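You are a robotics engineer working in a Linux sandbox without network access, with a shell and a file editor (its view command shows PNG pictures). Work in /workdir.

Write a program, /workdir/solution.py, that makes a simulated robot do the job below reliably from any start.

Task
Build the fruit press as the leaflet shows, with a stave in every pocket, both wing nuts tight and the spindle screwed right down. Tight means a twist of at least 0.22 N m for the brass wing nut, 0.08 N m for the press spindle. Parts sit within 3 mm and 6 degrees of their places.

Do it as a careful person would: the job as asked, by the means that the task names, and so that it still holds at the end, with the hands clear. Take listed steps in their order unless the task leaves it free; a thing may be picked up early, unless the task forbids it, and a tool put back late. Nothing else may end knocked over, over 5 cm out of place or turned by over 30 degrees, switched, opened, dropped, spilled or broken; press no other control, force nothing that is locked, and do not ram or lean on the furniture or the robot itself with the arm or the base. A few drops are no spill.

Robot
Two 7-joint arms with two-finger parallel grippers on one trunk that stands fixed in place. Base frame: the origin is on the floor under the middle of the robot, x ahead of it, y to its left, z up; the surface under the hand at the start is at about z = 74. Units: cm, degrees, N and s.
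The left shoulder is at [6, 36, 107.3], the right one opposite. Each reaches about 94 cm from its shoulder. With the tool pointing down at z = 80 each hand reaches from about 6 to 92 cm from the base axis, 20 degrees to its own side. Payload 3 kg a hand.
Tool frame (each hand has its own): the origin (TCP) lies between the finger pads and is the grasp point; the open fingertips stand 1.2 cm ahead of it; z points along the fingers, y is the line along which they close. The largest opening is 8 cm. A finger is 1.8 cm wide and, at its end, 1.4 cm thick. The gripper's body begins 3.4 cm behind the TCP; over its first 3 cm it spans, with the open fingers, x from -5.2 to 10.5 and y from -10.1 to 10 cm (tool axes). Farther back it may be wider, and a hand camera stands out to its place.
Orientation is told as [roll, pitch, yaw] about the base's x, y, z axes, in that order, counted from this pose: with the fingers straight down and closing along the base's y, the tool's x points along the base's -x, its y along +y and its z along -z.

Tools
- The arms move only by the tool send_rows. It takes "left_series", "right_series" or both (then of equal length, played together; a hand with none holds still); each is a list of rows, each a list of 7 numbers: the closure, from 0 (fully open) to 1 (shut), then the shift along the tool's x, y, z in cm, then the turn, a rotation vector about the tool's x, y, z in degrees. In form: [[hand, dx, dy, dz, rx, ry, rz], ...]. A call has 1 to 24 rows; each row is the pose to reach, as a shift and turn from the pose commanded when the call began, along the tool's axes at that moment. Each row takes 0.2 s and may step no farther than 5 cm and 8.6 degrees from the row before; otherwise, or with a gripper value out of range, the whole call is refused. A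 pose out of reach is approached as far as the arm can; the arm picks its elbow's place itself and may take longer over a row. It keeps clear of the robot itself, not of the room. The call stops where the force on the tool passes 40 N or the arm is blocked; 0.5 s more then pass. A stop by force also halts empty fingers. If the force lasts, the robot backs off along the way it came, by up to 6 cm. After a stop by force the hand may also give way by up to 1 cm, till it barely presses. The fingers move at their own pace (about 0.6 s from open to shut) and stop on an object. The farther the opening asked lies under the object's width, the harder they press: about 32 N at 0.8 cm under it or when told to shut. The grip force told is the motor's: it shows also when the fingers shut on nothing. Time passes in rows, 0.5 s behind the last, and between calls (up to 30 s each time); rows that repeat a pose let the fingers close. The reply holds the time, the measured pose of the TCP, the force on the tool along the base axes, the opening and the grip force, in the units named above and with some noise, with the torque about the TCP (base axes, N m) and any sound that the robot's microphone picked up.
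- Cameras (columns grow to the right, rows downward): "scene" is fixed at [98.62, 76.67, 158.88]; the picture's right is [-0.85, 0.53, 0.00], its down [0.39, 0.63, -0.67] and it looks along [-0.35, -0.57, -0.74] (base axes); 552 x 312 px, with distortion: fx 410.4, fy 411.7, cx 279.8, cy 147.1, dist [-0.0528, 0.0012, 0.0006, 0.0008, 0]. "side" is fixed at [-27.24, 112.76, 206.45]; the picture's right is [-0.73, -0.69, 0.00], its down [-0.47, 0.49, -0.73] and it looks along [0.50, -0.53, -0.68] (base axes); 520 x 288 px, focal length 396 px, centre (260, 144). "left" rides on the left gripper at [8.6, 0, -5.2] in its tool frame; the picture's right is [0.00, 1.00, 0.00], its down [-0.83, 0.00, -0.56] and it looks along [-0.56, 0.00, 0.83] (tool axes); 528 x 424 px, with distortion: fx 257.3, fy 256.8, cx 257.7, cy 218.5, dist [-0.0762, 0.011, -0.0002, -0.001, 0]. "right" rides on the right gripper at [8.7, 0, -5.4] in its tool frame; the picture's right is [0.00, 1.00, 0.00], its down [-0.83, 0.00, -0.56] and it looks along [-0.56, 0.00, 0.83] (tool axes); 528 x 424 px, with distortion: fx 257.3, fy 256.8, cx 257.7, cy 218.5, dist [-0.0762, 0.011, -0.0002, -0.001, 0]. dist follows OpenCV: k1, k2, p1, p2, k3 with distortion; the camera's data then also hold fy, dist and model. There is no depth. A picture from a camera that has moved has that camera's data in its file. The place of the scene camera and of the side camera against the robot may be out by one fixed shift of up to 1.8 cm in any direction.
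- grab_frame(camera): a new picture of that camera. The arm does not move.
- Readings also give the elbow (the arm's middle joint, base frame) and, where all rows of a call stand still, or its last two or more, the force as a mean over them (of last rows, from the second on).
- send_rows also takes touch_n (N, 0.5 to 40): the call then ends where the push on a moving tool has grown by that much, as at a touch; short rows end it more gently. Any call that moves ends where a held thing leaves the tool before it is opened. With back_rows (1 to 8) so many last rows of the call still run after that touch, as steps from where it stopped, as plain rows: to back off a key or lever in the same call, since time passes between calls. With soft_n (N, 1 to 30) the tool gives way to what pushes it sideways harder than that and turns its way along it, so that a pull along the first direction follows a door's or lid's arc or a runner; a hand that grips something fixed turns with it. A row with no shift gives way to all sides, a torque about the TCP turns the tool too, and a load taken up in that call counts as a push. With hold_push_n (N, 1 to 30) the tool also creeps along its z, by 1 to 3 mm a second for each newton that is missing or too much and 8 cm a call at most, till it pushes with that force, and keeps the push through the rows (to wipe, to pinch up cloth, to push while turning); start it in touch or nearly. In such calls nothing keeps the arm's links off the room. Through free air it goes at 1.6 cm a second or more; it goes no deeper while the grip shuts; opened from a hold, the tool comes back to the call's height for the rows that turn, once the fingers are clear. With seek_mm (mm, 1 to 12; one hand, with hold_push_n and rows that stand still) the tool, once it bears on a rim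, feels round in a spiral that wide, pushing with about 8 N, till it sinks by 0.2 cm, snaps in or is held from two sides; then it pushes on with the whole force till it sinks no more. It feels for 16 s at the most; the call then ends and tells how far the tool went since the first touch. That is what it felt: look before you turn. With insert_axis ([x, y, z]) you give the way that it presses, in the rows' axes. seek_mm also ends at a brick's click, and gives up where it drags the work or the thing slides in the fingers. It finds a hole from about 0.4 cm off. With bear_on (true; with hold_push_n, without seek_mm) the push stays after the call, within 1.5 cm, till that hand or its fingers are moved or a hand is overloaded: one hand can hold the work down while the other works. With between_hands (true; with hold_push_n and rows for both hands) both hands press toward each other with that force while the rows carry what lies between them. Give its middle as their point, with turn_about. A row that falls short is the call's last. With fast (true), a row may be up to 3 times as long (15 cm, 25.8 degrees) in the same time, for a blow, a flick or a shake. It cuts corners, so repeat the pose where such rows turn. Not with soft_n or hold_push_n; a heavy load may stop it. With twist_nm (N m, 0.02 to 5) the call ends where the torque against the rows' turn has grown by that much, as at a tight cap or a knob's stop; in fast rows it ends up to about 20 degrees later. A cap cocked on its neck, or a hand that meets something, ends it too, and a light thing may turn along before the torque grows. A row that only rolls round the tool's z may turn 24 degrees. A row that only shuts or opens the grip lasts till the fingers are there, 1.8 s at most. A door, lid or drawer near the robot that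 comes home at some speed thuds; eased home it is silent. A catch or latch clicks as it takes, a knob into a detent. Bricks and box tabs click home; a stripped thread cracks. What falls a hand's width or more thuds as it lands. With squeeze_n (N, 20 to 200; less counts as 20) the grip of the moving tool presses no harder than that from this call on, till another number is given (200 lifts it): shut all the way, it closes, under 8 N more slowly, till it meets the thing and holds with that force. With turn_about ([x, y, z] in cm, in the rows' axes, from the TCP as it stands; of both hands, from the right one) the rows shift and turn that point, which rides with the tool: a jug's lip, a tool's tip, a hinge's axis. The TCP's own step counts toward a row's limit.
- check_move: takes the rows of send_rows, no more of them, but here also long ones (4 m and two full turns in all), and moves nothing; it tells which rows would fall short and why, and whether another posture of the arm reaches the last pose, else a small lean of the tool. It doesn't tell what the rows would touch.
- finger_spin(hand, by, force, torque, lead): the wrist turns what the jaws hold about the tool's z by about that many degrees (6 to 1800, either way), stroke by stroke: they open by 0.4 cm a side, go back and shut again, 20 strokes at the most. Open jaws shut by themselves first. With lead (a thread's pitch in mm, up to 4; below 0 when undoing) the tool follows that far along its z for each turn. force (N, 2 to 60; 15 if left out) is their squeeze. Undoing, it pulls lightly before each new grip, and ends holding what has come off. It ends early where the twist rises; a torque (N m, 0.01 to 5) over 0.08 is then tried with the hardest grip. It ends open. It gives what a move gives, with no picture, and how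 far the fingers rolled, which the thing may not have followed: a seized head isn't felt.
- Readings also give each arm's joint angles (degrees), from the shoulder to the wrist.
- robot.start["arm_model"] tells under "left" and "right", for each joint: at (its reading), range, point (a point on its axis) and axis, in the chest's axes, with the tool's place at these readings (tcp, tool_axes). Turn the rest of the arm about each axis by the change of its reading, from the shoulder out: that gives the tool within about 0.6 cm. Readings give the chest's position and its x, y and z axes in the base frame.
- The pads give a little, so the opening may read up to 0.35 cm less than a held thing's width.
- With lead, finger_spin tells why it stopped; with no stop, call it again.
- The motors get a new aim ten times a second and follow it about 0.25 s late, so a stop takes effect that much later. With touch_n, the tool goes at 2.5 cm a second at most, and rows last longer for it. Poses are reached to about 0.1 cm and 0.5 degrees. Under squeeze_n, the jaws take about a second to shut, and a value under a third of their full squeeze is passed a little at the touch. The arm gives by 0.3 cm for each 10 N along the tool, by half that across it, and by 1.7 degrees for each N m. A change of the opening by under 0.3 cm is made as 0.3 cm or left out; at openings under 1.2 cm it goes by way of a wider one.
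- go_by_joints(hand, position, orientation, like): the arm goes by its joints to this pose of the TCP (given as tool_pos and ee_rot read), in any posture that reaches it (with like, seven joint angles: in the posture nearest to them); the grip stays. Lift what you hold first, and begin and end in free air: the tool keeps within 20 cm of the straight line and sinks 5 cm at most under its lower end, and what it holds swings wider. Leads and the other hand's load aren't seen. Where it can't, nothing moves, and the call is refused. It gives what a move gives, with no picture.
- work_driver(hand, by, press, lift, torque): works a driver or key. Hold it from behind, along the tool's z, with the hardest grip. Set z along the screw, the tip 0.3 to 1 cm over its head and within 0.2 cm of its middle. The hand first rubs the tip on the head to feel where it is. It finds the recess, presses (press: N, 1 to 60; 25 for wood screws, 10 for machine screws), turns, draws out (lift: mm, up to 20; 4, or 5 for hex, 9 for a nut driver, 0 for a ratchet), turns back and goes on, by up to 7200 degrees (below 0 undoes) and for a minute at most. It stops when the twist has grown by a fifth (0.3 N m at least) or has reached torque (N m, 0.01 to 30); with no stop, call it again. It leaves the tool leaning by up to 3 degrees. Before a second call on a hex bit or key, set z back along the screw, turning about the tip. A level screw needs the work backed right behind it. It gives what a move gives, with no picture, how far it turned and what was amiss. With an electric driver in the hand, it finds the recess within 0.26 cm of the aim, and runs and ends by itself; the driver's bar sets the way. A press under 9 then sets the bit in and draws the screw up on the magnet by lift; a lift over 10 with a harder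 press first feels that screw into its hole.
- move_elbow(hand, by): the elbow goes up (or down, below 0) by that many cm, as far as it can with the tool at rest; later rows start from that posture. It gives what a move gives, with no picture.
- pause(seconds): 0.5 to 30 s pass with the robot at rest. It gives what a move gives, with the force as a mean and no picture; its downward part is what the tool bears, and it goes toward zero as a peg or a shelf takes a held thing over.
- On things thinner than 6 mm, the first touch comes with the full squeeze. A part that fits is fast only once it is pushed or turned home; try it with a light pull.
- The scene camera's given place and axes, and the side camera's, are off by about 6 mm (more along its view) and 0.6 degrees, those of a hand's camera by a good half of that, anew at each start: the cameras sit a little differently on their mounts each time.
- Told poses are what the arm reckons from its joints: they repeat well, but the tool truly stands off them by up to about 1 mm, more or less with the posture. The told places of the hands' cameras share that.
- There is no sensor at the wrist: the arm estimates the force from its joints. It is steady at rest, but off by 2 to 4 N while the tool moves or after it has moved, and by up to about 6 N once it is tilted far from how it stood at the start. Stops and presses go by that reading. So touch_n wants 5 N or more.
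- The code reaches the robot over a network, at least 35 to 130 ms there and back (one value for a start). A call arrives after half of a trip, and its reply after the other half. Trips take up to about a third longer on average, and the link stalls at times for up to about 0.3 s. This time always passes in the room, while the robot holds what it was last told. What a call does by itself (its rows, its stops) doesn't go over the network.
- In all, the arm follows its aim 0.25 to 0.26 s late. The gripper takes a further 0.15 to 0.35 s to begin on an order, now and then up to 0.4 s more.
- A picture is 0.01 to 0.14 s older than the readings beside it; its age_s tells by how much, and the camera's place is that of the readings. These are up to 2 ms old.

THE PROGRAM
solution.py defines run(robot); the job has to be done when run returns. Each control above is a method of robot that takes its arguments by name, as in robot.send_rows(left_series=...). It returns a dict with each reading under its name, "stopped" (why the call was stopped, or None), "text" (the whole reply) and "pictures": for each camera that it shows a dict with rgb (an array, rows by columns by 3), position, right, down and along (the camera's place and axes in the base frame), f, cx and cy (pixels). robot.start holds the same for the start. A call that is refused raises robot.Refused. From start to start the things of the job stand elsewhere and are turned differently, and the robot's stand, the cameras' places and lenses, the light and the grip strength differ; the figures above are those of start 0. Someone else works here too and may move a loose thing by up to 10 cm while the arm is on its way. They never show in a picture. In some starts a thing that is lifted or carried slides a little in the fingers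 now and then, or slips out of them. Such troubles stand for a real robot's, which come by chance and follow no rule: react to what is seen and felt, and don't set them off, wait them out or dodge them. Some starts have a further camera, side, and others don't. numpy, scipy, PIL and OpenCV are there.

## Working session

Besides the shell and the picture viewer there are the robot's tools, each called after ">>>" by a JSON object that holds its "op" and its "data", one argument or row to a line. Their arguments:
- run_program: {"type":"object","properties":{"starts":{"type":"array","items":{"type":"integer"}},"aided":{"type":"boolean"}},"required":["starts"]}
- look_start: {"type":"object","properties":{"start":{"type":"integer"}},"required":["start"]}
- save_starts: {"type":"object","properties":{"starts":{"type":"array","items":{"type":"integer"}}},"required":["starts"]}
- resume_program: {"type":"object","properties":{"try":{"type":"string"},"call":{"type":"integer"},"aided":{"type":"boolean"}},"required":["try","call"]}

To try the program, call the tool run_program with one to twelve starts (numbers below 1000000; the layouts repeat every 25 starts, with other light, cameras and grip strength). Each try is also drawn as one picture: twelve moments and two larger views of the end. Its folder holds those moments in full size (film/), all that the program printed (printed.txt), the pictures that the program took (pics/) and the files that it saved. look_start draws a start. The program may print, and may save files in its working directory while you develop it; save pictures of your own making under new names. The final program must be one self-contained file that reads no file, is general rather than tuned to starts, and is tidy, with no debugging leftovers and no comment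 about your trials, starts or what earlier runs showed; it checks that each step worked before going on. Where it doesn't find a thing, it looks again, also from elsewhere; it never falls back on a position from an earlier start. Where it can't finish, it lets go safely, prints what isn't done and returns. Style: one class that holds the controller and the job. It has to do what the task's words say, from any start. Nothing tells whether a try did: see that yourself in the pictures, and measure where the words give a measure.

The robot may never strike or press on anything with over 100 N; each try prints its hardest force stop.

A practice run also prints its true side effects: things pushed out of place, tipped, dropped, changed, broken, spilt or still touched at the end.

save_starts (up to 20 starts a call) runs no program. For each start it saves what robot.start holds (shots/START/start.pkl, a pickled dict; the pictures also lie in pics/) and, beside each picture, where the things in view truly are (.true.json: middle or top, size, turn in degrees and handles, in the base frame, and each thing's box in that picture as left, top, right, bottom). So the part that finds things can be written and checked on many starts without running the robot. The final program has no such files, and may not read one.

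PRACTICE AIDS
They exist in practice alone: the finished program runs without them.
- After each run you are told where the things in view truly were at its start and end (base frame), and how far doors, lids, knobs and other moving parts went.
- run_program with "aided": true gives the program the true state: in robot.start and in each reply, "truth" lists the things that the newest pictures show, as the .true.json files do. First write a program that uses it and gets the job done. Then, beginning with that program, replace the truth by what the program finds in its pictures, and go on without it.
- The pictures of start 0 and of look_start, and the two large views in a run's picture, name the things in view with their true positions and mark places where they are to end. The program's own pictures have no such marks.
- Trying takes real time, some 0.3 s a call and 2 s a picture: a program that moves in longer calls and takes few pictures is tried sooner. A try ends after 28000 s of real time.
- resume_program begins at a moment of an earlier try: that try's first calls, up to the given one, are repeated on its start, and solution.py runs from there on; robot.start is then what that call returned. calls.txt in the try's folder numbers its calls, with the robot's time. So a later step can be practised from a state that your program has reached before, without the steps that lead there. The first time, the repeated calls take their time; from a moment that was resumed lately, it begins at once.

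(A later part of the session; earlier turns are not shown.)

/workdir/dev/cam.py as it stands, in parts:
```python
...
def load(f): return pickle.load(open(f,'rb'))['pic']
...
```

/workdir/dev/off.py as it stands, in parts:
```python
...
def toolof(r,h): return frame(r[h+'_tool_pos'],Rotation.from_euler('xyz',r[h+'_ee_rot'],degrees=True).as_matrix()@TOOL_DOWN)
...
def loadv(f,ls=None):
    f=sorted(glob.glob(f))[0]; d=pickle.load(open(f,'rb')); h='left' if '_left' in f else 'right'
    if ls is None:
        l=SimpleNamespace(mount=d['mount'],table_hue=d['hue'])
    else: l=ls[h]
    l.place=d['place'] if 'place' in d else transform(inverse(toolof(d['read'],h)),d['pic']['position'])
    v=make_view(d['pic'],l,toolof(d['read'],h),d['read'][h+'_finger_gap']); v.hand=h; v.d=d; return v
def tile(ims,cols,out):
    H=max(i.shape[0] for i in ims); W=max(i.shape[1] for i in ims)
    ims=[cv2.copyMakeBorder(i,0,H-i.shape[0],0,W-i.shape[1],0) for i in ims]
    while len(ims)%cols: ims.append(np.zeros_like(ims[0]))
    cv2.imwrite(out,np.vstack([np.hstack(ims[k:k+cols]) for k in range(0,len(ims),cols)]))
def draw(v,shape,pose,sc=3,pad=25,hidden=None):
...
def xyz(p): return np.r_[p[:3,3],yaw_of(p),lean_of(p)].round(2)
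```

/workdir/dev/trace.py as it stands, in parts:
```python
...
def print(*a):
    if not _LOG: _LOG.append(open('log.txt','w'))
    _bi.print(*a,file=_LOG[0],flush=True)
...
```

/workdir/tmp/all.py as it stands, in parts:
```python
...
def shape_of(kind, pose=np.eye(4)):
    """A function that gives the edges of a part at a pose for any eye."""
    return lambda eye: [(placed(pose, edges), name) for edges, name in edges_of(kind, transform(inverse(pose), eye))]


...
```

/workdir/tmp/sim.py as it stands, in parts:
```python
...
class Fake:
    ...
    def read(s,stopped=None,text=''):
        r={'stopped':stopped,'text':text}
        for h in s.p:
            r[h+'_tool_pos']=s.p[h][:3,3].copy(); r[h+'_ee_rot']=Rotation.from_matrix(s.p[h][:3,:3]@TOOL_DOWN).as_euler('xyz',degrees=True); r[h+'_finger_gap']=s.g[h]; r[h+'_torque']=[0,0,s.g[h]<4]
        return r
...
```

```bash
cd /workdir; awk '/===== fit_part \(.hoop/,0' runs/042_start35/log.txt | grep -v "fit share" | cut -c1-260 | head -70
```

```text
===== fit_part ('hoop',) c 444 t 662.9 v 86
    lower left 1.49 err [-0.01  0.04] [ 0.01  0.1  -0.19] c452 t679.4 r [  77.24  -22.83   76.99 -188.2     0.1 ] F[-0.8, 0.0, 0.0] M[0.0, -0.04, 0.03] gap 3.83 stop
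Trouble: the hand met something above the hoop.
Trouble: the hoop is not where it was seen.
    lower left 0.02 err [ 0.02 -0.  ] [-0.2  -0.   -0.09] c473 t714.3 r [  77.2   -24.04   75.52 -179.24   12.  ] F[-0.3, -0.1, 0.3] M[0.09, 0.09, -0.07] gap 3.8
    grip 1.97
  took hoop cost 3.0 at [ 84.88 -23.92  74.     0.85   0.  ] c476 t717.6 r [  77.12  -24.08   77.92 -179.34   11.9 ] F[-0.8, 1.4, -1.7] M[0.04, 0.16, -0.15] gap 1.97
    hold [7.21 0.02 2.97] [-17.37   0.87 178.92]
    pan True [  65.36    3.79   74.   -242.52    0.  ]
    lower left 0.23 err [0.04 0.05] [ 0.17 -0.94  0.06] c482 t727.6 r [  58.6     0.34   86.06 -152.64   12.  ] F[-1.0, 1.0, 3.2] M[-0.01, -0.19, 0.01] gap 1.97
    shown_at hoop 0.72 colour 0.90
== STATE fit_parthoop after call 486
The hoop is in place.
===== fit_part ('plate',) c 486 t 732.1 v 94
      !! 494 send_rows ['left hand out of reach, approached as far as the arm can: row 1 (row 1: joint 1 at its end (1 is at the shoulder); short by 0.6 cm and 0.0 degrees)']
      !! 495 send_rows ['left hand out of reach, approached as far as the arm can: row 1 (row 1: joint 1 at its end (1 is at the shoulder); short by 0.9 cm and 0.0 degrees)']
Trouble: the hand met something above the plate.
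      !! 496 send_rows ['left hand out of reach, approached as far as the arm can: row 3 (row 3: joint 1 at its end (1 is at the shoulder); short by 0.1 cm and 5.0 degrees)']
      !! 497 send_rows ['left hand out of reach, approached as far as the arm can: row 3 (row 3: joint 1 at its end (1 is at the shoulder); short by 0.1 cm and 5.0 degrees)']
      !! 498 send_rows ['left hand out of reach, approached as far as the arm can: row 3 (row 3: joint 1 at its end (1 is at the shoulder); short by 0.2 cm and 5.0 degrees)']
Trouble: the left hand was stopped on its way: out of reach.
      !! 499 send_rows ['left hand out of reach, approached as far as the arm can: row 3 (row 3: joint 1 at its end (1 is at the shoulder); short by 0.1 cm and 5.0 degrees)']
      !! 500 send_rows ['left hand out of reach, approached as far as the arm can: row 3 (row 3: joint 1 at its end (1 is at the shoulder); short by 0.1 cm and 6.0 degrees)']
      !! 501 send_rows ['left hand out of reach, approached as far as the arm can: row 3 (row 3: joint 1 at its end (1 is at the shoulder); short by 0.1 cm and 5.0 degrees)']
Trouble: the left hand was stopped on its way: out of reach.
      !! 502 send_rows ['left hand out of reach, approached as far as the arm can: row 3 (row 3: joint 1 at its end (1 is at the shoulder); short by 0.1 cm and 6.0 degrees)']
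      !! 503 send_rows ['left hand out of reach, approached as far as the arm can: row 3 (row 3: joint 1 at its end (1 is at the shoulder); short by 0.2 cm and 5.0 degrees)']
      !! 504 send_rows ['left hand out of reach, approached as far as the arm can: row 3 (row 3: joint 1 at its end (1 is at the shoulder); short by 0.2 cm and 5.0 degrees)']
Trouble: the left hand was stopped on its way: out of reach.
      !! 505 send_rows ['left hand out of reach, approached as far as the arm can: row 3 (row 3: joint 1 at its end (1 is at the shoulder); short by 0.1 cm and 6.0 degrees)']
      !! 506 send_rows ['left hand out of reach, approached as far as the arm can: row 3 (row 3: joint 1 at its end (1 is at the shoulder); short by 0.2 cm and 5.0 degrees)']
      !! 507 send_rows ['left hand out of reach, approached as far as the arm can: row 3 (row 3: joint 1 at its end (1 is at the shoulder); short by 0.1 cm and 6.0 degrees)']
Trouble: the left hand was stopped on its way: out of reach.
      !! 508 send_rows ['left hand out of reach, approached as far as the arm can: row 3 (row 3: joint 1 at its end (1 is at the shoulder); short by 0.2 cm and 5.0 degrees)']
      !! 509 send_rows ['left hand out of reach, approached as far as the arm can: row 3 (row 3: joint 1 at its end (1 is at the shoulder); short by 0.2 cm and 5.0 degrees)']
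      !! 510 send_rows ['left hand out of reach, approached as far as the arm can: row 3 (row 3: joint 1 at its end (1 is at the shoulder); short by 0.1 cm and 5.0 degrees)']
Trouble: the left hand was stopped on its way: out of reach.
      !! 511 send_rows ['left hand out of reach, approached as far as the arm can: row 3 (row 3: joint 1 at its end (1 is at the shoulder); short by 0.2 cm and 5.0 degrees)']
      !! 512 send_rows ['left hand out of reach, approached as far as the arm can: row 3 (row 3: joint 1 at its end (1 is at the shoulder); short by 0.2 cm and 6.0 degrees)']
      !! 513 send_rows ['left hand out of reach, approached as far as the arm can: row 3 (row 3: joint 1 at its end (1 is at the shoulder); short by 0.2 cm and 5.0 degrees)']
Trouble: the left hand was stopped on its way: out of reach.
      !! 514 send_rows ['left hand out of reach, approached as far as the arm can: row 3 (row 3: joint 1 at its end (1 is at the shoulder); short by 0.2 cm and 5.0 degrees)']
      !! 515 send_rows ['left hand out of reach, approached as far as the arm can: row 3 (row 3: joint 1 at its end (1 is at the shoulder); short by 0.2 cm and 5.0 degrees)']
      !! 516 send_rows ['left hand out of reach, approached as far as the arm can: row 3 (row 3: joint 1 at its end (1 is at the shoulder); short by 0.2 cm and 5.0 degrees)']
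Trouble: the left hand was stopped on its way: out of reach.
      !! 517 send_rows ['left hand out of reach, approached as far as the arm can: row 3 (row 3: joint 1 at its end (1 is at the shoulder); short by 0.2 cm and 5.0 degrees)']
      !! 518 send_rows ['left hand out of reach, approached as far as the arm can: row 3 (row 3: joint 1 at its end (1 is at the shoulder); short by 0.2 cm and 5.0 degrees)']
      !! 519 send_rows ['left hand out of reach, approached as far as the arm can: row 3 (row 3: joint 1 at its end (1 is at the shoulder); short by 0.2 cm and 5.0 degrees)']
Trouble: the left hand was stopped on its way: out of reach.
== STATE fit_partplate after call 519
===== withdraw () c 519 t 802.9 v 95
== STATE withdraw after call 520
Not done: plate, beam, first nut, second nut, spindle.
```

```bash
cd /workdir; grep -n "=====\|took\|Trouble\|DRAG" runs/042_start36/log.txt | grep -v stave | cut -c1-200; grep -n "spindle" runs/042_start36/calls.txt | head -3; cat tmp/u3.py
```

```text
1:===== survey () c 0 t 0.0 v 0
11:===== prepare_pan () c 30 t 46.6 v 9
48:===== lay_out () c 165 t 268.6 v 41
52:  took second nut cost 0.0 at [ 67.75 -18.77  74.    79.24   0.  ] c174 t279.5 r [ 67.71 -18.73  77.93  79.3    0.14] F[0.8, 0.9, -0.8] M[-0.09, 0.22, -0.01] gap 1.6
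62:  took spindle cost 3.8 at [ 67.26  -6.    75.19 -39.06  90.  ] c187 t298.8 r [  61.18   -9.22   78.11 -218.7     0.36] F[0.9, -0.3, -1.1] M[0.07, 0.19, 0.01] gap 1.29
72:  took spindle cost 1.3 at [  65.01  -56.47   75.19 -173.7    90.  ] c201 t323.8 r [  64.54  -52.33   78.06 -263.73   39.7 ] F[-0.4, 0.7, -2.4] M[-0.39, -0.15, 0.3] gap 2.35
92:===== fit_part ('drain',) c 218 t 353.5 v 47
96:  took drain cost 4.6 at [92.37 34.9  74.    0.    0.  ] c232 t379.1 l [  92.2    34.97   78.59 -179.93   22.  ] F[0.7, 0.9, -1.2] M[-0.01, -0.05, 0.09] gap 3.56
300:===== fit_part ('hoop',) c 493 t 724.7 v 87
304:  took hoop cost 3.8 at [  91.1   -16.17   74.   -209.87    0.  ] c505 t746.8 r [  84.39  -12.32   77.98 -210.12   12.2 ] F[1.6, 0.4, 0.2] M[-0.01, 0.38, -0.06] gap 1.99
322:===== fit_part ('plate',) c 515 t 760.7 v 90
324:Trouble: the plate is not where it was seen.
332:  took plate cost 4.6 at [91.59 60.47 74.    0.    0.  ] c543 t815.5 l [  91.61   60.49   81.41 -165.03   41.9 ] F[0.9, 0.6, -3.7] M[0.05, -0.05, 0.02] gap 2.35
337:  took plate cost 1.8 at [76.09 59.92 74.    0.    0.  ] c557 t838.8 l [ 76.02  59.91  81.29 -29.9    0.2 ] F[1.9, 0.2, -3.2] M[-0.01, 0.08, 0.02] gap 2.35
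355:===== fit_part ('beam',) c 569 t 858.6 v 98
359:  took beam cost 0.3 at [  72.56  -37.23   74.   -268.29    0.  ] c579 t876.5 r [  72.51  -37.24   78.18 -268.4     0.1 ] F[1.6, -1.5, -3.9] M[0.04, 0.23, -0.01] gap 3.19
377:===== fasten ('first nut',) c 592 t 892.9 v 101
381:  took first nut cost 2.7 at [  62.45  -31.81   74.   -201.24    0.  ] c602 t908.1 r [ 62.44 -31.82  77.92 -21.1    0.32] F[1.8, 0.1, -0.4] M[0.03, 0.21, 0.06] gap 1.6
434:===== fasten ('second nut',) c 673 t 1058.0 v 103
438:  took second nut cost 2.0 at [ 61.27 -22.78  74.    79.63   0.  ] c682 t1070.7 r [ 61.26 -22.78  77.91  79.5    0.1 ] F[0.9, 1.0, 1.4] M[-0.16, 0.12, 0.0] gap 1.6
494:===== fasten ('spindle',) c 757 t 1218.1 v 105
495:Trouble: the spindle can't be reached.
496:Trouble: the spindle can't be reached.
497:Trouble: the spindle can't be reached.
498:Trouble: the spindle can't be reached.
499:Trouble: the spindle can't be reached.
500:Trouble: the spindle can't be reached.
501:Trouble: the spindle can't be reached.
502:Trouble: the spindle can't be reached.
503:Trouble: the spindle can't be reached.
505:===== withdraw () c 757 t 1218.1 v 105
exec(open('/workdir/dev/off.py').read())
# plan view of the last state of runs
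ims=[]
for r in sys.argv[1:]:
    f=sorted(glob.glob(f'runs/{r}/v*.pkl'))[-1]; d=pickle.load(open(f,'rb')); T=d['things']
    im=np.full((450,520,3),255,np.uint8); c=T['pan'].pose[:2,3]
    for n,t in sorted(T.items(),key=lambda it:it[1].kind=='stave'):
        P=transform(t.pose,SOLIDS[t.kind]); P=P[np.argsort(P[:,2])]
        u=(260-(P[:,1]-c[1]-(5 if len(sys.argv)>3 else -12))*8).astype(int); w=(225-(P[:,0]-c[0])*8).astype(int); ok=(u>=0)&(u<520)&(w>=0)&(w<450)
        h=((P[:,2]-74)/16*255).clip(0,255)
        col=np.c_[h,180-h*.7,255-h] if t.carrier or t.kind not in('stave','spindle') else np.tile((0,0,0),(len(h),1))
        im[w[ok],u[ok]]=col[ok]
        if t.kind in('stave','spindle') and not t.carrier: print(r,n,xyz(t.pose@upright(z=4.5)),t.lost)
    y=int(225-(d['front']-c[0])*8); cv2.line(im,(0,y),(520,y),(0,0,0)); cv2.putText(im,r,(5,20),0,.6,(0,0,0)); ims.append(im)
tile(ims,3,'tmp/a.png')
```

```bash
cd /workdir; sed -n 60,91p runs/042_start36/log.txt | cut -c1-200; python3 - <<'EOF'
exec(open('/workdir/dev/off.py').read())
d=pickle.load(open('runs/042_start36/state_withdraw.pkl','rb'))
for n,t in d['things'].items():
    if 'stave' not in n: print(n,xyz(t.pose),t.carrier,t.lost)
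# joint angles over time in start 35
for f in sorted(glob.glob('runs/042_start35/v*_left.pkl'))[::2]:
    r=pickle.load(open(f,'rb'))['read']; print(f[-13:-9],r['left_joint angles'],r['left_elbow'],xyz(toolof(r,'left')))
EOF
```

```text
    lower left 0.00 err [0. 0.] [-0.34 -0.11 -0.14] c184 t295.5 r [  61.2    -9.19   75.62 -219.2     0.36] F[0.1, 0.2, 0.1] M[-0.09, 0.17, 0.02] gap 2.6
    grip 1.29
  took spindle cost 3.8 at [ 67.26  -6.    75.19 -39.06  90.  ] c187 t298.8 r [  61.18   -9.22   78.11 -218.7     0.36] F[0.9, -0.3, -1.1] M[0.07, 0.19, 0.01] gap 1.29
    lower left 0.78 err [-0.05 -0.02] [ 0.01 -0.1   0.13] c190 t307.8 r [ 66.82 -49.93  75.59   6.4    0.28] F[1.0, 0.2, -0.8] M[-0.06, 0.16, 0.06] gap 1.29 stop
     v44 fit share 0.70 moved [ 0.09  0.   -0.01] [-1.12 15.36 -0.86] 
     v44 fit share 0.75 moved [ 0.14 -0.01  0.01] [-1.39 18.91  0.49] 
     v44 fit share 0.75 moved [ 0.14 -0.   -0.  ] [-0.5   9.96  0.4 ] 
     v44 fit share 0.75 moved [ 0.14 -0.01  0.01] [-0.45 10.13  0.47] 
     v44 fit share 0.76 moved [ 0.14 -0.    0.  ] [0.46 1.2  0.39] 
     v44 fit share 0.74 moved [ 0.14 -0.01  0.01] [0.48 1.4  0.43] 
    lower left -0.07 err [0.01 0.01] [-0.22  0.13 -0.03] c198 t320.0 r [  64.56  -52.28   75.56 -263.73   40.2 ] F[0.3, 2.2, 1.4] M[-0.36, 0.03, 0.29] gap 4.4
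    grip 2.35
  took spindle cost 1.3 at [  65.01  -56.47   75.19 -173.7    90.  ] c201 t323.8 r [  64.54  -52.33   78.06 -263.73   39.7 ] F[-0.4, 0.7, -2.4] M[-0.39, -0.15, 0.3] gap 2.35
     v45 fit share 0.96 moved [-0.04 -0.04 -0.03] [-0.66  0.55 -0.61] 
     v45 fit share 0.96 moved [-0.03 -0.04 -0.03] [-0.44  0.31 -0.37] 
     v45 fit share 0.96 moved [-0.05 -0.05 -0.03] [-0.87  0.79 -0.84] 
     v45 fit share 0.96 moved [-0.02 -0.06 -0.03] [-0.31  0.87 -0.24] 
     v45 fit share 0.96 moved [-0.02 -0.06 -0.03] [-0.31  0.88 -0.24] 
     v45 fit share 0.70 moved [ 0.59 -0.75  0.11] [-2.05 -0.68 -0.27] 
     v45 fit share 0.64 moved [-0.03 -0.05 -0.05] [-2.05 -0.73 -0.25] 
     v45 fit share 0.45 moved [ 0.01 -0.16  0.1 ] [ 9.96 11.16 -0.24] 
     v45 fit share 0.56 moved [ 0.23 -0.31 -0.14] [ 1.09  2.65 -0.33] 
    hold [3.   0.12 3.  ] [-39.6   38.77 -82.63]
     v45 fit share 0.58 moved [ 0.25 -0.15  0.  ] [0.   0.   0.67] 
    lower left -0.02 err [-0.01 -0.01] [-0.11 -0.03 -0.1 ] c208 t335.6 r [  70.62  -10.36   80.78 -226.2    50.21] F[-0.6, -1.9, -1.5] M[0.17, -0.14, -0.29] gap 2.35
     v47 fit share 0.46 moved [ 0.14  0.19 -0.3 ] [-0.25 -2.3  -0.92] 
     v47 fit share 0.53 moved [0.11 0.14 0.02] [-13.68 -12.25  -3.27] 
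     v47 fit share 0.47 moved [ 0.23 -0.03 -0.03] [ 0.55 -1.33 -2.36] 
     v47 fit share 0.40 moved [0.28 0.07 0.18] [ 2.2  -6.85 -1.58] 
     v47 fit share 0.52 moved [-0.02  0.15  0.11] [-0.65 -1.45  4.09] 
     v47 fit share 0.51 moved [0.26 0.28 0.01] [-11.97 -14.38   3.51] 
== STATE lay_out after call 218
pan [  68.52    6.86   74.   -227.76    0.  ] None False
leaflet [105.25  21.5   74.     2.     0.  ] None False
beam [  68.52    6.86   87.2  -227.76    0.  ] pan False
hoop [  68.52    6.86   84.6  -137.76    0.  ] pan False
rack [  70.76   36.87   74.   -262.29    0.  ] None False
plate [ 68.52   6.86  79.6  -47.76   0.  ] pan False
block [ 70.32 -10.1   74.    58.22   0.  ] None False
drain [  68.52    6.86   77.   -242.76    0.  ] pan False
first nut [61.12 15.   88.67 -1.38  0.  ] pan False
second nut [ 75.91  -1.28  88.67 -17.6    0.  ] pan False
spindle [  71.51  -11.24   74.86 -149.56   18.36] block False
v003 [-27.1, 6.0, 45.1, 102.5, 0.0, 86.5, 18.3] [16.78, 34.9, 138.1] [ 57.08  20.   112.88   0.    13.9 ]
v010 [-0.3, 64.5, 17.9, 58.0, -40.0, 33.9, 39.0] [37.89, 33.61, 113.8] [91.03 21.51 86.88  6.7  30.1 ]
v014 [-46.0, 23.8, 47.4, 89.5, -17.2, 82.5, 3.6] [22.79, 44.59, 134.01] [ 67.78  44.01 109.62   0.03   8.  ]
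v020 [-127.4, -62.3, 128.4, 62.8, 46.2, 73.9, 66.9] [29.61, 15.8, 117.4] [75.94  4.86 91.55 60.8   0.  ]
v022 [-134.2, -60.3, 136.4, 53.8, 26.2, 81.3, -70.8] [31.32, 18.19, 117.69] [ 76.61   8.05  95.   -84.12  12.  ]
v024 [-133.0, -62.6, 135.9, 55.9, 40.0, 74.5, -48.9] [31.18, 17.42, 116.59] [ 76.91   3.71  91.69 -59.2    0.1 ]
v026 [-108.7, -41.7, 126.6, 95.2, 23.9, 64.7, -75.7] [20.18, 14.7, 127.59] [ 64.93   7.79  94.97 -88.42  12.  ]
v028 [-105.3, -52.5, 115.2, 90.9, 60.1, 76.9, 53.4] [20.41, 11.71, 123.69] [64.43  2.17 93.98 56.34 12.1 ]
v030 [-85.4, -39.3, 114.5, 107.5, 41.2, 61.2, -16.5] [11.7, 12.79, 129.6] [ 54.86  -2.16  95.78 -28.7    0.14]
v032 [-112.5, -34.9, 145.5, 102.1, 22.9, 35.8, -175.3] [19.4, 15.9, 129.31] [  62.97   -5.16   93.1  -198.55   15.  ]
v048 [-152.7, -71.5, 129.7, 59.4, 51.3, 68.8, -48.0] [37.0, 27.12, 112.31] [ 83.24  35.31  82.55 -30.1    0.1 ]
v050 [-114.2, -51.6, 135.7, 95.0, 43.4, 52.0, -88.3] [22.91, 12.4, 122.3] [ 65.28   3.79  82.82 -92.6    0.36]
v052 [-124.5, -49.7, 138.5, 65.0, 31.3, 75.7, -119.9] [26.39, 15.9, 123.0] [  70.82   -2.27   99.78 -137.2     0.14]
v054 [-134.0, -45.9, 124.8, 101.0, 44.3, 57.4, -106.4] [28.89, 22.01, 125.91] [ 71.24  36.77  89.65 -79.8    0.22]
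v056 [-120.3, -53.2, 134.6, 79.9, 39.8, 63.4, -99.2] [25.6, 14.1, 121.59] [  70.31    2.35   89.36 -107.3     0.22]
v058 [-122.4, -51.3, 126.4, 70.9, 40.3, 76.5, -71.5] [26.5, 16.2, 123.18] [ 73.23   5.73  99.75 -77.7    0.1 ]
v060 [-141.5, -45.8, 122.9, 103.0, 45.6, 57.6, -117.0] [30.51, 25.41, 126.11] [ 69.35  47.43  89.72 -79.8    0.1 ]
v062 [-112.4, -54.6, 122.8, 89.5, 49.1, 64.0, -49.0] [23.2, 12.41, 122.01] [ 69.04   7.42  89.35 -47.8    0.36]
v064 [-105.4, -48.2, 109.5, 93.8, 47.1, 73.2, -22.7] [20.31, 13.61, 126.31] [ 67.67  11.68  99.68 -17.7    0.32]
v066 [-124.3, -42.1, 118.8, 112.5, 46.4, 54.4, -109.1] [25.59, 20.1, 128.1] [ 66.35  35.9   89.66 -80.     0.1 ]
v068 [-99.4, -57.4, 111.0, 101.4, 58.7, 67.1, 4.7] [18.23, 9.41, 121.81] [64.12  8.87 89.45 12.49  0.94]
v070 [-95.6, -26.7, 115.5, 112.0, 28.2, 59.1, -130.0] [15.1, 19.41, 133.9] [  59.71    9.92   99.74 -137.1     0.  ]
v072 [-131.4, -43.3, 115.6, 114.2, 48.6, 55.3, -121.0] [27.58, 22.69, 127.81] [ 64.45  46.63  89.79 -80.1    0.22]
v074 [-96.9, -45.2, 119.4, 108.5, 48.2, 55.8, -107.4] [16.19, 11.8, 126.72] [  60.19    5.42   89.4  -107.5     0.6 ]
v076 [-82.9, -44.1, 103.2, 106.3, 46.2, 69.2, -72.8] [11.11, 11.89, 128.7] [ 57.15   2.03  99.73 -77.6    0.14]
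v078 [-111.0, -43.3, 108.6, 122.7, 52.7, 54.7, -113.0] [21.8, 16.79, 128.5] [ 61.31  35.02  89.71 -79.6    0.1 ]
v080 [-93.4, -60.2, 110.5, 97.5, 60.6, 68.8, -47.3] [15.41, 7.69, 120.5] [ 61.27   0.35  89.4  -47.6    0.41]
v082 [-94.4, -62.7, 100.1, 83.8, 61.4, 83.5, -11.5] [16.3, 7.99, 120.49] [ 62.91  -3.98  99.73 -17.4    0.5 ]
v084 [-118.6, -49.5, 103.9, 123.7, 59.4, 59.6, -128.4] [25.2, 17.59, 126.31] [ 59.52  45.74  89.54 -79.8    0.36]
v086 [-100.7, -72.4, 104.5, 82.6, 70.3, 78.9, 13.1] [19.5, 7.3, 114.91] [66.29 -1.32 89.34 12.2   0.3 ]
```

```bash
cd /workdir; python3 - <<'EOF'
import pickle,glob
s=pickle.load(open(sorted(glob.glob('shots/*/start.pkl'))[0],'rb'))
for h in ('left','right'):
    m=s['arm_model'][h]
    print(h); 
    if isinstance(m,dict):
        for k,v in m.items():
            if isinstance(v,list) and isinstance(v[0],dict):
                for j in v: print('  ',j)
            else: print(k,v)
EOF
grep -h "out of reach" runs/03[4-7]_start*/log.txt runs/042*/log.txt | grep -o "row [0-9]*: [a-z ]*[0-9]* [a-z ]*" | sed 's/row [0-9]*: //' | sort | uniq -c; grep -l "out of reach" runs/03[4-7]_start*/log.txt runs/042*/log.txt | tr '\n' ' '
```

```text
left
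at [-4.24, -26.23, 3.59, 151.74, 1.91, 54.51, -2.08]
range [[-164.0, 164.0], [-99.0, 99.0], [-164.0, 164.0], [6.0, 174.0], [-164.0, 164.0], [-33.0, 179.0], [-209.0, 119.0]]
point [[6.0, 36.0, 0.0], [6.0, 36.0, 0.0], [-7.93, 34.97, 28.35], [-0.52, 35.0, 31.99], [35.5, 36.07, 16.37], [35.5, 36.07, 16.37], [44.28, 36.41, 5.66]]
axis [[0.0, 0.0, -1.0], [-0.074, 0.9973, 0.0], [0.4408, 0.0327, -0.897], [-0.0179, 0.9995, 0.0277], [-0.8131, -0.0306, 0.5813], [-0.0372, 0.9993, 0.0006], [0.0009, -0.0006, 1.0]]
slides [False, False, False, False, False, False, False]
tcp [44.27, 36.41, -4.34]
tool_axes [[-1.0, -0.001, 0.0009], [-0.001, 1.0, 0.0006], [-0.0009, 0.0006, -1.0]]
right
at [32.12, 0.9, 5.36, 125.32, -0.15, 53.74, 37.55]
range [[-164.0, 164.0], [-99.0, 99.0], [-164.0, 164.0], [6.0, 174.0], [-164.0, 164.0], [-33.0, 179.0], [-209.0, 119.0]]
point [[6.0, -36.0, 0.0], [6.0, -36.0, 0.0], [6.42, -35.74, 31.6], [12.97, -30.72, 31.47], [41.41, -8.88, 15.43], [41.41, -8.88, 15.43], [48.39, -3.52, 4.74]]
axis [[0.0, 0.0, 1.0], [-0.5317, 0.847, 0.0], [0.0133, 0.0084, 0.9999], [-0.6084, 0.7936, 0.0015], [0.6397, 0.4915, -0.5909], [-0.6097, 0.7927, -0.0007], [0.0009, -0.0002, -1.0]]
slides [False, False, False, False, False, False, False]
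tcp [48.4, -3.52, -5.26]
tool_axes [[-1.0, -0.0003, -0.0009], [-0.0003, 1.0, -0.0002], [0.0009, -0.0002, -1.0]]
     30 joint 1 at its end 
      2 the arm is stretched
runs/037_start10/log.txt runs/037_start7/log.txt runs/042_start31/log.txt runs/042_start32/log.txt runs/042_start35/log.txt 
```

```bash
cd /workdir; cat > tmp/u13.py <<'EOF'
exec(open('/workdir/dev/off.py').read())
import re
# joint-branch statistics
for r in sorted(glob.glob('runs/036_start*')+glob.glob('runs/037_start*')+glob.glob('runs/042_start*')):
    o=[]
    for h in ('left','right'):
        J=np.array([pickle.load(open(f,'rb'))['read'][h+'_joint angles'] for f in sorted(glob.glob(f'{r}/v*_{h}.pkl'))])
        o.append(f"{h} j1 {J[:,0].min():.0f}..{J[:,0].max():.0f} j3 {J[:,2].min():.0f}..{J[:,2].max():.0f} flipped {(abs(J[:,2])>100).mean():.2f}")
    print(r[5:],' | '.join(o))
EOF
python3 tmp/u13.py; python3 - <<'EOF'
exec(open('/workdir/dev/off.py').read())
ims=[]
for n in (46,47):
    v=loadv(f'runs/042_start36/v0{n}*'); t=v.d['things']['spindle']; print(xyz(t.pose),xyz(v.d['things']['block'].pose))
    ims.append(draw(v,shape_of('spindle'),t.pose,sc=4,pad=120)[::-1,::-1])
tile(ims,2,'tmp/a.png')
EOF
```

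```text
036_start13 left j1 -42..27 j3 0..56 flipped 0.00 | right j1 -52..17 j3 -10..76 flipped 0.00
036_start14 left j1 -70..24 j3 2..68 flipped 0.00 | right j1 -58..30 j3 -6..65 flipped 0.00
036_start15 left j1 -102..22 j3 0..125 flipped 0.07 | right j1 -48..45 j3 -28..61 flipped 0.00
036_start16 left j1 -46..19 j3 -1..66 flipped 0.00 | right j1 -23..33 j3 -14..46 flipped 0.00
036_start17 left j1 -79..18 j3 4..74 flipped 0.00 | right j1 -50..27 j3 -7..65 flipped 0.00
036_start18 left j1 -25..22 j3 -2..54 flipped 0.00 | right j1 -20..21 j3 -6..43 flipped 0.00
036_start19 left j1 -162..20 j3 5..131 flipped 0.27 | right j1 -48..38 j3 -22..62 flipped 0.00
036_start20 left j1 -28..35 j3 -10..34 flipped 0.00 | right j1 -59..22 j3 -6..65 flipped 0.00
036_start21 left j1 -50..22 j3 -0..65 flipped 0.00 | right j1 -74..19 j3 -5..69 flipped 0.00
036_start22 left j1 -144..14 j3 -1..118 flipped 0.11 | right j1 -11..101 j3 -66..52 flipped 0.00
036_start23 left j1 -148..23 j3 -2..133 flipped 0.05 | right j1 -72..20 j3 -8..73 flipped 0.00
036_start24 left j1 -21..32 j3 -6..32 flipped 0.00 | right j1 -47..32 j3 -28..61 flipped 0.00
037_start1 left j1 -68..12 j3 9..66 flipped 0.00 | right j1 -38..37 j3 -10..61 flipped 0.00
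037_start10 left j1 -43..38 j3 -12..45 flipped 0.00 | right j1 -45..35 j3 -17..55 flipped 0.00
037_start11 left j1 -42..22 j3 -3..51 flipped 0.00 | right j1 -31..27 j3 -8..60 flipped 0.00
037_start12 left j1 -65..22 j3 -2..70 flipped 0.00 | right j1 -34..38 j3 -13..51 flipped 0.00
037_start18 left j1 -60..22 j3 -2..70 flipped 0.00 | right j1 -60..22 j3 -10..61 flipped 0.00
037_start2 left j1 -71..24 j3 -2..59 flipped 0.00 | right j1 -50..31 j3 -13..65 flipped 0.00
037_start3 left j1 -114..14 j3 -1..146 flipped 0.39 | right j1 -24..18 j3 -11..47 flipped 0.00
037_start4 left j1 -50..29 j3 -6..48 flipped 0.00 | right j1 -56..21 j3 -5..59 flipped 0.00
037_start5 left j1 -110..10 j3 -2..120 flipped 0.49 | right j1 -10..28 j3 -8..51 flipped 0.00
037_start6 left j1 -32..86 j3 -100..50 flipped 0.00 | right j1 -142..22 j3 -3..129 flipped 0.31
037_start7 left j1 -161..8 j3 7..137 flipped 0.32 | right j1 -39..41 j3 -26..62 flipped 0.00
037_start9 left j1 -157..14 j3 1..147 flipped 0.55 | right j1 -59..76 j3 -66..58 flipped 0.00
042_start25 left j1 -145..13 j3 -2..129 flipped 0.43 | right j1 -69..34 j3 -17..77 flipped 0.00
042_start26 left j1 -67..20 j3 -1..70 flipped 0.00 | right j1 -144..38 j3 -12..145 flipped 0.12
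042_start27 left j1 -93..19 j3 4..81 flipped 0.00 | right j1 -55..33 j3 -10..67 flipped 0.00
042_start28 left j1 -149..15 j3 -1..138 flipped 0.34 | right j1 -41..66 j3 -52..47 flipped 0.00
042_start29 left j1 -61..29 j3 -2..53 flipped 0.00 | right j1 -67..32 j3 -15..68 flipped 0.00
042_start30 left j1 -145..9 j3 -1..142 flipped 0.65 | right j1 -32..44 j3 -10..55 flipped 0.00
042_start31 left j1 -129..22 j3 -1..130 flipped 0.07 | right j1 -154..22 j3 -6..137 flipped 0.23
042_start32 left j1 -162..8 j3 6..137 flipped 0.13 | right j1 -45..30 j3 -17..65 flipped 0.00
042_start33 left j1 -50..21 j3 5..52 flipped 0.00 | right j1 -33..46 j3 -14..50 flipped 0.00
042_start34 left j1 -148..14 j3 0..132 flipped 0.30 | right j1 -54..44 j3 -29..55 flipped 0.00
042_start35 left j1 -164..-0 j3 18..146 flipped 0.88 | right j1 -15..20 j3 -7..49 flipped 0.00
042_start36 left j1 -51..14 j3 22..64 flipped 0.00 | right j1 -15..26 j3 -7..46 flipped 0.00
[  70.32  -10.1    74.57 -136.78    0.  ] [ 70.32 -10.1   74.    58.22   0.  ]
[  70.32  -10.1    74.57 -136.78    0.  ] [ 70.32 -10.1   74.    58.22   0.  ]
```

View /workdir/tmp/a.png

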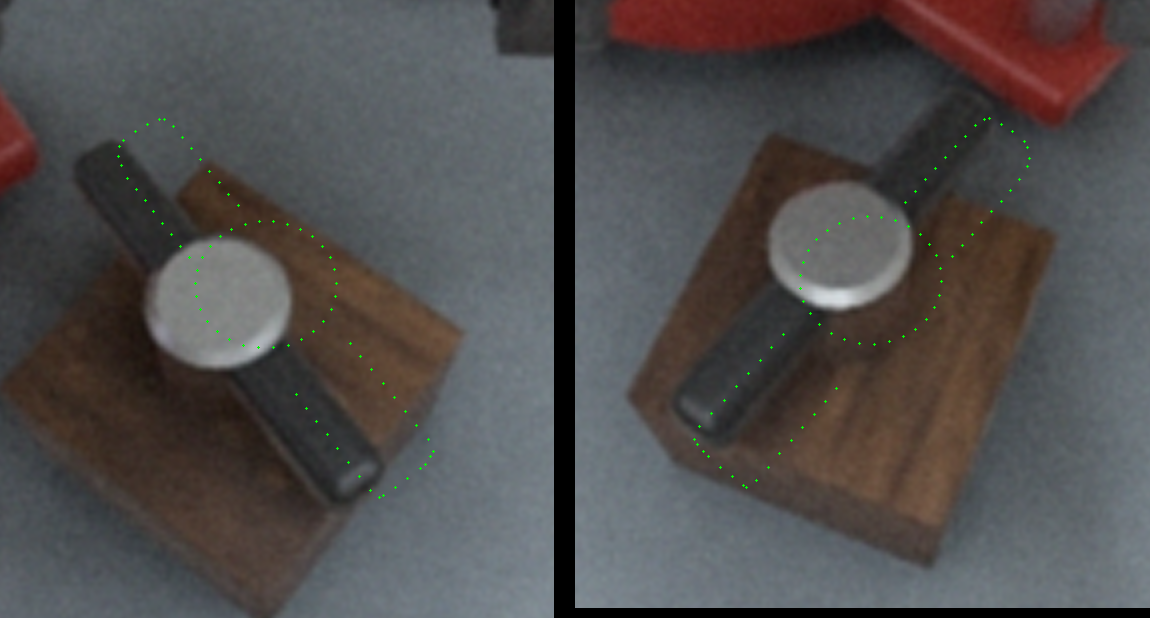

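```bash
cd /workdir; show(){ echo "---- $1: $2"; grep -v "fit share" runs/042_start$1/log.txt | grep -B$3 -A$4 -m${5:-1} "Trouble: $2" | cut -c1-235; }; show 25 "the fingers missed the beam" 5 7; show 30 "the hand met" 3 5; show 34 "the fingers missed" 4 5;  show 31 "the hand was stopped" 6 8; show 32 "the left hand" 8 5
```

```text
---- 25: the fingers missed the beam
== STATE fit_partplate after call 509
The plate is in place.
===== fit_part ('beam',) c 509 t 755.9 v 89
    lower left 0.01 err [-0.04  0.04] [ 0.01 -0.1  -0.02] c516 t769.2 r [ 83.36 -39.13  75.71   3.9    0.1 ] F[0.3, -0.7, -1.5] M[0.13, 0.05, 0.23] gap 5.4
    grip 0.0
Trouble: the fingers missed the beam.
    lower left -0.02 err [0.05 0.  ] [ 0.09  0.11 -0.18] c535 t793.0 r [ 83.42 -32.39  75.68   3.5    0.14] F[2.1, 0.4, -1.9] M[0.01, 0.15, 0.1] gap 5.4
    grip 3.18
  took beam cost 1.7 at [ 83.37 -32.39  74.     3.68   0.  ] c538 t796.7 r [ 83.38 -32.53  78.21   3.4    0.1 ] F[-1.7, -0.4, -6.3] M[-0.02, -0.12, -0.11] gap 3.18
    hold [ 0.05 -0.01  1.71] [ 0.01 -0.47 -0.04]
    pan True [ 57.38  13.12  74.   -34.19   0.  ]
    lower left 0.29 err [0.07 0.03] [0.18 0.08 0.23] c545 t810.3 r [  57.39   13.17   88.9  -214.      0.32] F[-0.9, -1.9, 3.6] M[0.1, 0.21, 0.24] gap 3.18
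    shown_at beam 0.84 colour 0.76
---- 30: the hand met
The stave 12 is in place.
===== fit_part ('hoop',) c 445 t 662.1 v 82
    lower left 1.42 err [ 0.01 -0.05] [-0.3   0.02  0.14] c451 t672.5 l [  55.42  -13.86   76.92 -184.5     0.3 ] F[1.9, 0.5, -2.2] M[0.02, 0.23, 0.14] gap 3.84 stop
Trouble: the hand met something above the hoop.
    lower left 0.02 err [0.04 0.04] [0.1  0.2  0.01] c460 t691.4 r [ 70.77 -14.4   75.52  -1.1    0.22] F[-0.4, 1.2, 1.4] M[0.08, -0.3, -0.01] gap 3.76
    grip 1.96
  took hoop cost 3.4 at [ 63.13 -14.29  74.    -1.11   0.  ] c463 t695.2 r [ 70.71 -14.44  77.99  -1.1    0.22] F[-1.4, -1.2, 0.5] M[0.25, -0.41, 0.08] gap 1.96
    hold [ 7.67 -0.03  1.36] [-0.29  0.96 -0.37]
    pan True [50.86 11.48 74.   10.44  0.  ]
---- 34: the fingers missed
== STATE lay_out after call 171
===== fit_part ('drain',) c 171 t 263.6 v 37
    lower left 0.00 err [-0.02  0.04] [ 0.09  0.05 -0.3 ] c178 t276.8 l [ 78.12  22.76  76.1  -60.3    0.1 ] F[-1.1, -0.4, -0.1] M[0.15, 0.07, -0.03] gap 5.61
    grip 0.0
Trouble: the fingers missed the drain.
    lower left 0.00 err [0.07 0.06] [ 0.   0.  -0.1] c197 t303.3 l [ 71.16  27.01  76.1  -45.1    0.  ] F[-0.2, -0.1, 0.4] M[0.06, 0.09, 0.1] gap 5.61
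    grip 3.57
  took drain cost 1.7 at [71.09 26.95 74.    0.    0.  ] c202 t308.8 l [ 71.01  26.92  78.57 -45.1    0.1 ] F[-1.8, 0.9, -1.1] M[-0.09, -0.14, -0.05] gap 3.57
    hold [-0.08  0.01  2.1 ] [  0.1   -0.57 -45.8 ]
    pan True [  62.58    0.49   74.   -212.85    0.  ]
---- 31: the hand was stopped
    shown_at hoop 0.71 colour 0.93
== STATE fit_parthoop after call 428
The hoop is in place.
===== fit_part ('plate',) c 428 t 654.4 v 76
    lower left 0.00 err [-0.23 -0.06] [ 0.03 -0.1   0.2 ] c437 t677.0 l [89.08 48.95 78.9  15.2  12.1 ] F[-1.3, -0.2, 1.4] M[0.01, -0.15, -0.1] gap 4.8
      !! 439 send_rows ['left hand out of reach, approached as far as the arm can: row 1 (row 1: the arm is stretched; short by 0.3 cm and 0.0 degrees)']
Trouble: the hand was stopped on its way.
    lower left -0.02 err [0.04 0.  ] [ 0.05 -0.09  0.1 ] c446 t693.8 l [  89.28   48.98   78.88 -149.9    22.1 ] F[-1.5, -1.2, 1.9] M[0.01, -0.11, -0.1] gap 4.8
    grip 2.33
  took plate cost 2.7 at [89.24 48.98 74.    0.    0.  ] c449 t697.7 l [  89.25   49.07   81.35 -150.26   21.7 ] F[-1.2, -0.8, -2.8] M[0.0, -0.23, -0.09] gap 2.33
    lower left 0.83 err [ 0.06 -0.  ] [0. 0. 0.] c451 t702.9 l [  70.89   56.9    78.94 -150.3    22.1 ] F[-1.9, -2.3, 2.1] M[0.07, -0.12, -0.01] gap 2.32 stop
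    lower left 0.08 err [0.04 0.  ] [ 0.   0.  -0.1] c460 t717.1 l [ 71.    56.85  78.98 -30.1    0.  ] F[-1.2, -0.1, 1.4] M[-0.06, -0.25, -0.02] gap 4.79
    grip 2.34
  took plate cost 1.8 at [70.96 56.85 74.    0.    0.  ] c463 t720.5 l [ 70.95  56.85  81.39 -30.1    0.  ] F[-1.0, -0.1, -3.0] M[-0.05, -0.22, -0.1] gap 2.34
    hold [0.11 0.03 4.79] [ -0.2    0.97 -29.5 ]
---- 32: the left hand
    shown_at hoop 0.83 colour 0.88
== STATE fit_parthoop after call 619
The hoop is in place.
===== fit_part ('plate',) c 619 t 906.8 v 128
Trouble: the plate is not where it was seen.
      !! 632 send_rows ['left hand out of reach, approached as far as the arm can: row 10 (row 10: joint 1 at its end (1 is at the shoulder); short by 0.3 cm and 3.0 degrees)']
      !! 633 send_rows ['left hand out of reach, approached as far as the arm can: row 3 (row 3: joint 1 at its end (1 is at the shoulder); short by 0.4 cm and 5.0 degrees)']
      !! 634 send_rows ['left hand out of reach, approached as far as the arm can: row 3 (row 3: joint 1 at its end (1 is at the shoulder); short by 0.4 cm and 4.0 degrees)']
Trouble: the left hand was stopped on its way: out of reach.
    lower left -0.03 err [ 0.04 -0.  ] [-0.05 -0.09  0.2 ] c640 t942.7 l [ 73.09  63.59  78.87 -29.8    0.1 ] F[0.3, -0.4, 2.6] M[0.05, -0.03, 0.17] gap 4.79
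    grip 2.38
  took plate cost 1.8 at [73.05 63.59 74.    0.    0.  ] c646 t948.8 l [ 73.    63.58  81.42 -30.     0.14] F[0.6, 2.0, -2.2] M[-0.23, 0.13, -0.02] gap 2.38
    hold [-0.   -0.02  4.88] [ -0.23   1.32 -29.29]
    pan True [  61.99   10.64   74.   -219.81    0.  ]
```

```bash
cd /workdir; show(){ echo "---- $1: $2"; grep -B$3 -A$4 -m${5:-1} "Trouble: $2" runs/042_start$1/log.txt | cut -c1-175; }; show 35 "the hand met something above the hoop" 3 9; show 30 "the hand met" 3 3; show 30 "the spindle is not" 7 3; show 30 "the rack is not" 3 6; show 32 "the pan is not" 6 5 2; show 36 "the plate is not" 2 5; show 32 "the plate is not" 2 4; show 29 "the first nut is not" 14 3 | grep -v "share 0.[0-5]"; grep -h "force on the tool" runs/042_start25/log.txt | cut -c1-250
```

```text
---- 35: the hand met something above the hoop
===== fit_part ('hoop',) c 444 t 662.9 v 86
     v87 fit share 0.47 moved [-0.22 -0.68  0.  ] [ 0.    0.   -8.01] 
    lower left 1.49 err [-0.01  0.04] [ 0.01  0.1  -0.19] c452 t679.4 r [  77.24  -22.83   76.99 -188.2     0.1 ] F[-0.8, 0.0, 0.0] M[0.0, -0.04, 0.03] gap 3.83 stop
Trouble: the hand met something above the hoop.
     v88 fit share 0.42 moved [0.12 0.03 0.  ] [0.   0.   0.43] 
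Trouble: the hoop is not where it was seen.
     v90 fit share 0.94 moved [ 3.16  0.6  -1.36] [-30.77  -5.68  15.07] 
     v90 fit share 0.00 moved [0. 0. 0.] [0. 0. 0.] 
     v90 fit share 0.00 moved [0. 0. 0.] [0. 0. 0.] 
     v91 fit share 0.73 moved [-0.11  0.05  0.  ] [0.   0.   0.74] 
     v92 fit share 0.56 moved [-0.04 -0.04  0.  ] [0.   0.   0.11] 
    lower left 0.02 err [ 0.02 -0.  ] [-0.2  -0.   -0.09] c473 t714.3 r [  77.2   -24.04   75.52 -179.24   12.  ] F[-0.3, -0.1, 0.3] M[0.09, 0.09, -0.07] gap 3.8
    grip 1.97
---- 30: the hand met
===== fit_part ('hoop',) c 445 t 662.1 v 82
     v83 fit share 0.55 moved [-0.26 -0.43  0.  ] [ 0.    0.   -4.64] 
    lower left 1.42 err [ 0.01 -0.05] [-0.3   0.02  0.14] c451 t672.5 l [  55.42  -13.86   76.92 -184.5     0.3 ] F[1.9, 0.5, -2.2] M[0.02, 0.23, 0.14] gap 3.84 stop
Trouble: the hand met something above the hoop.
     v84 fit share 0.55 moved [0.15 0.14 0.  ] [0.   0.   3.53] 
    lower left 0.02 err [0.04 0.04] [0.1  0.2  0.01] c460 t691.4 r [ 70.77 -14.4   75.52  -1.1    0.22] F[-0.4, 1.2, 1.4] M[0.08, -0.3, -0.01] gap 3.76
    grip 1.96
---- 30: the spindle is not
===== lay_out () c 97 t 160.1 v 29
     v30 fit share 0.14 moved [ 0.01 -0.05 -0.01] [ 0.14  1.88 -0.44] 
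     v30 fit share 0.22 moved [-0.14  0.29 -0.  ] [ 1.33 17.95  5.64] 
     v30 fit share 0.15 moved [-0.16 -0.05  0.  ] [0.75 8.63 1.84] 
     v30 fit share 0.23 moved [-0.13  0.   -0.  ] [ 1.08 14.41  5.31] 
     v30 fit share 0.19 moved [-0.17 -0.01  0.01] [0.5  1.91 1.35] 
     v30 fit share 0.21 moved [-0.18  0.01 -0.01] [0.48 6.2  6.19] 
Trouble: the spindle is not where it was seen.
     v32 fit share 0.29 moved [ 0.02  0.08 -1.15] [ 0.    0.   -2.36] 
    shown_at spindle 0.00 colour 0.01
     v32 fit share 0.28 moved [-0.04 -0.03  0.25] [0.   0.   1.52] 
---- 30: the rack is not
The drain is in place.
===== fit_part ('stave 1',) c 181 t 293.6 v 42
     v43 fit share 0.23 moved [-0.36  0.52  0.  ] [ 0.    0.   -1.33] 
Trouble: the rack is not where it was seen.
     v46 fit share 0.99 moved [0.08 0.   0.  ] [0.   0.   1.77] 
     v47 fit share 0.84 moved [ 0.03 -0.02  0.  ] [ 0.    0.   -0.07] 
    lower left -0.02 err [0.02 0.01] [-0.15 -0.16 -0.01] c199 t321.6 l [ 56.81  31.31  83.18 -70.3    0.22] F[1.5, -0.6, 0.4] M[0.12, 0.26, 0.12] gap 3.36
    grip 0.84
  took stave 1 cost 2.7 at [  56.79   31.3    74.5  -250.29    0.  ] c202 t325.3 l [ 56.78  31.31  85.71 -70.3    0.5 ] F[1.4, 0.0, -2.7] M[0.06, 0.39, -0.08] gap 0.84
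     v48 fit share 1.00 moved [ 0.   -0.01  0.  ] [-0.09 -0.04 -0.  ] 
---- 32: the pan is not
    lower left -0.03 err [ 0.02 -0.01] [-0.01 -0.14 -0.32] c37 t61.0 l [ 66.44  12.46  78.62 -48.7    0.14] F[-0.2, 0.4, 0.8] M[0.07, 0.02, 0.05] gap 3.2
     v13 fit share 0.96 moved [-0.11 -0.49  0.  ] [ 0.    0.   -0.47] 
    pan True [  62.14   11.49   74.   -204.47    0.  ]
     v14 fit share 0.80 moved [0.74 0.71 0.  ] [0.   0.   0.35] [-0.09  0.12 -0.59  0.25  1.42  0.97]
     v14 fit share 0.57 moved [-0.31 -0.14  0.  ] [0.   0.   0.35] [ 0.03  0.05 -0.41 -0.07  0.79  0.53]
    pan False [  62.14   11.49   74.   -204.47    0.  ]
Trouble: the pan is not where it was seen.
     v17 fit share 0.16 moved [ 0.08 -0.04  0.  ] [0.   0.   0.46] 
     v17 fit share 0.69 moved [-0.53 -0.26  0.  ] [ 0.    0.   -1.27] 
     v17 fit share 0.69 moved [-0.14 -0.19  0.  ] [ 0.    0.   -0.11] 
    pan False [  62.5    12.49   74.   -204.      0.  ]
     v18 fit share 0.15 moved [0.07 0.01 0.  ] [ 0.    0.   -0.57] 
--
     v24 fit share 0.71 moved [-0.03 -0.79  0.  ] [0.  0.  2.9] 
     v24 fit share 0.72 moved [-0.16 -0.21  0.  ] [ 0.   0.  -0.1] 
    pan True [  61.81   12.     74.   -205.2     0.  ]
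     v25 fit share 0.76 moved [1.01 0.05 0.  ] [0.   0.   0.71] [-0.09  0.04 -0.56 -0.09  1.15  0.81]
     v25 fit share 0.51 moved [ 0.13 -0.32  0.  ] [ 0.    0.   -0.33] [-0.    0.   -0.32 -1.01  1.35  0.91]
    pan False [  61.81   12.     74.   -205.2     0.  ]
Trouble: the pan is not where it was seen.
     v28 fit share 0.27 moved [-0.05 -0.23  0.  ] [ 0.   0.  -0.3] 
     v28 fit share 0.70 moved [ 0.07 -0.45  0.  ] [ 0.    0.   -1.08] 
     v28 fit share 0.67 moved [-0.16 -0.19  0.  ] [ 0.    0.   -0.06] 
    pan False [  62.    12.5   74.  -204.     0. ]
     v29 fit share 0.12 moved [-0.11 -0.04  0.  ] [ 0.    0.   -0.48] 
---- 36: the plate is not
===== fit_part ('plate',) c 515 t 760.7 v 90
     v91 fit share 0.17 moved [0.04 0.1  0.  ] [0. 0. 0.] 
Trouble: the plate is not where it was seen.
     v93 fit share 0.00 moved [0. 0. 0.] [0. 0. 0.] 
     v93 fit share 0.00 moved [0. 0. 0.] [0. 0. 0.] 
     v93 fit share 0.00 moved [0. 0. 0.] [0. 0. 0.] 
     v94 fit share 0.97 moved [ 0.35 -0.29  0.  ] [0. 0. 0.] 
     v95 fit share 0.80 moved [-0.    0.01  0.  ] [0. 0. 0.] 
---- 32: the plate is not
===== fit_part ('plate',) c 619 t 906.8 v 128
     v129 fit share 0.18 moved [0.79 0.29 0.  ] [0. 0. 0.] 
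Trouble: the plate is not where it was seen.
     v131 fit share 0.00 moved [0. 0. 0.] [0. 0. 0.] 
     v131 fit share 0.00 moved [0. 0. 0.] [0. 0. 0.] 
     v131 fit share 0.00 moved [0. 0. 0.] [0. 0. 0.] 
      !! 632 send_rows ['left hand out of reach, approached as far as the arm can: row 10 (row 10: joint 1 at its end (1 is at the shoulder); short by 0.3 cm and 3.0 degrees)'
---- 29: the first nut is not
Trouble: the first nut is not where it was seen.
     v37 fit share 0.80 moved [0.23 0.06 0.  ] [ 0.    0.   -1.67] 
     v38 fit share 0.96 moved [-0.07  0.    0.  ] [0.   0.   1.64] 
    lower left -0.01 err [-0.03  0.05] [ 0.34 -0.12  0.13] c136 t218.8 r [ 64.56 -16.51  75.44  37.6    0.36] F[0.3, -1.3, -0.1] M[0.19, 0.09, -0.05] gap 3.24
      !! 39 send_rows ['stopped in row 1 (left hand): the force on the tool passed its limit at 40 N (the readings are from after the stop); the commanded pose is now the measured one']
```

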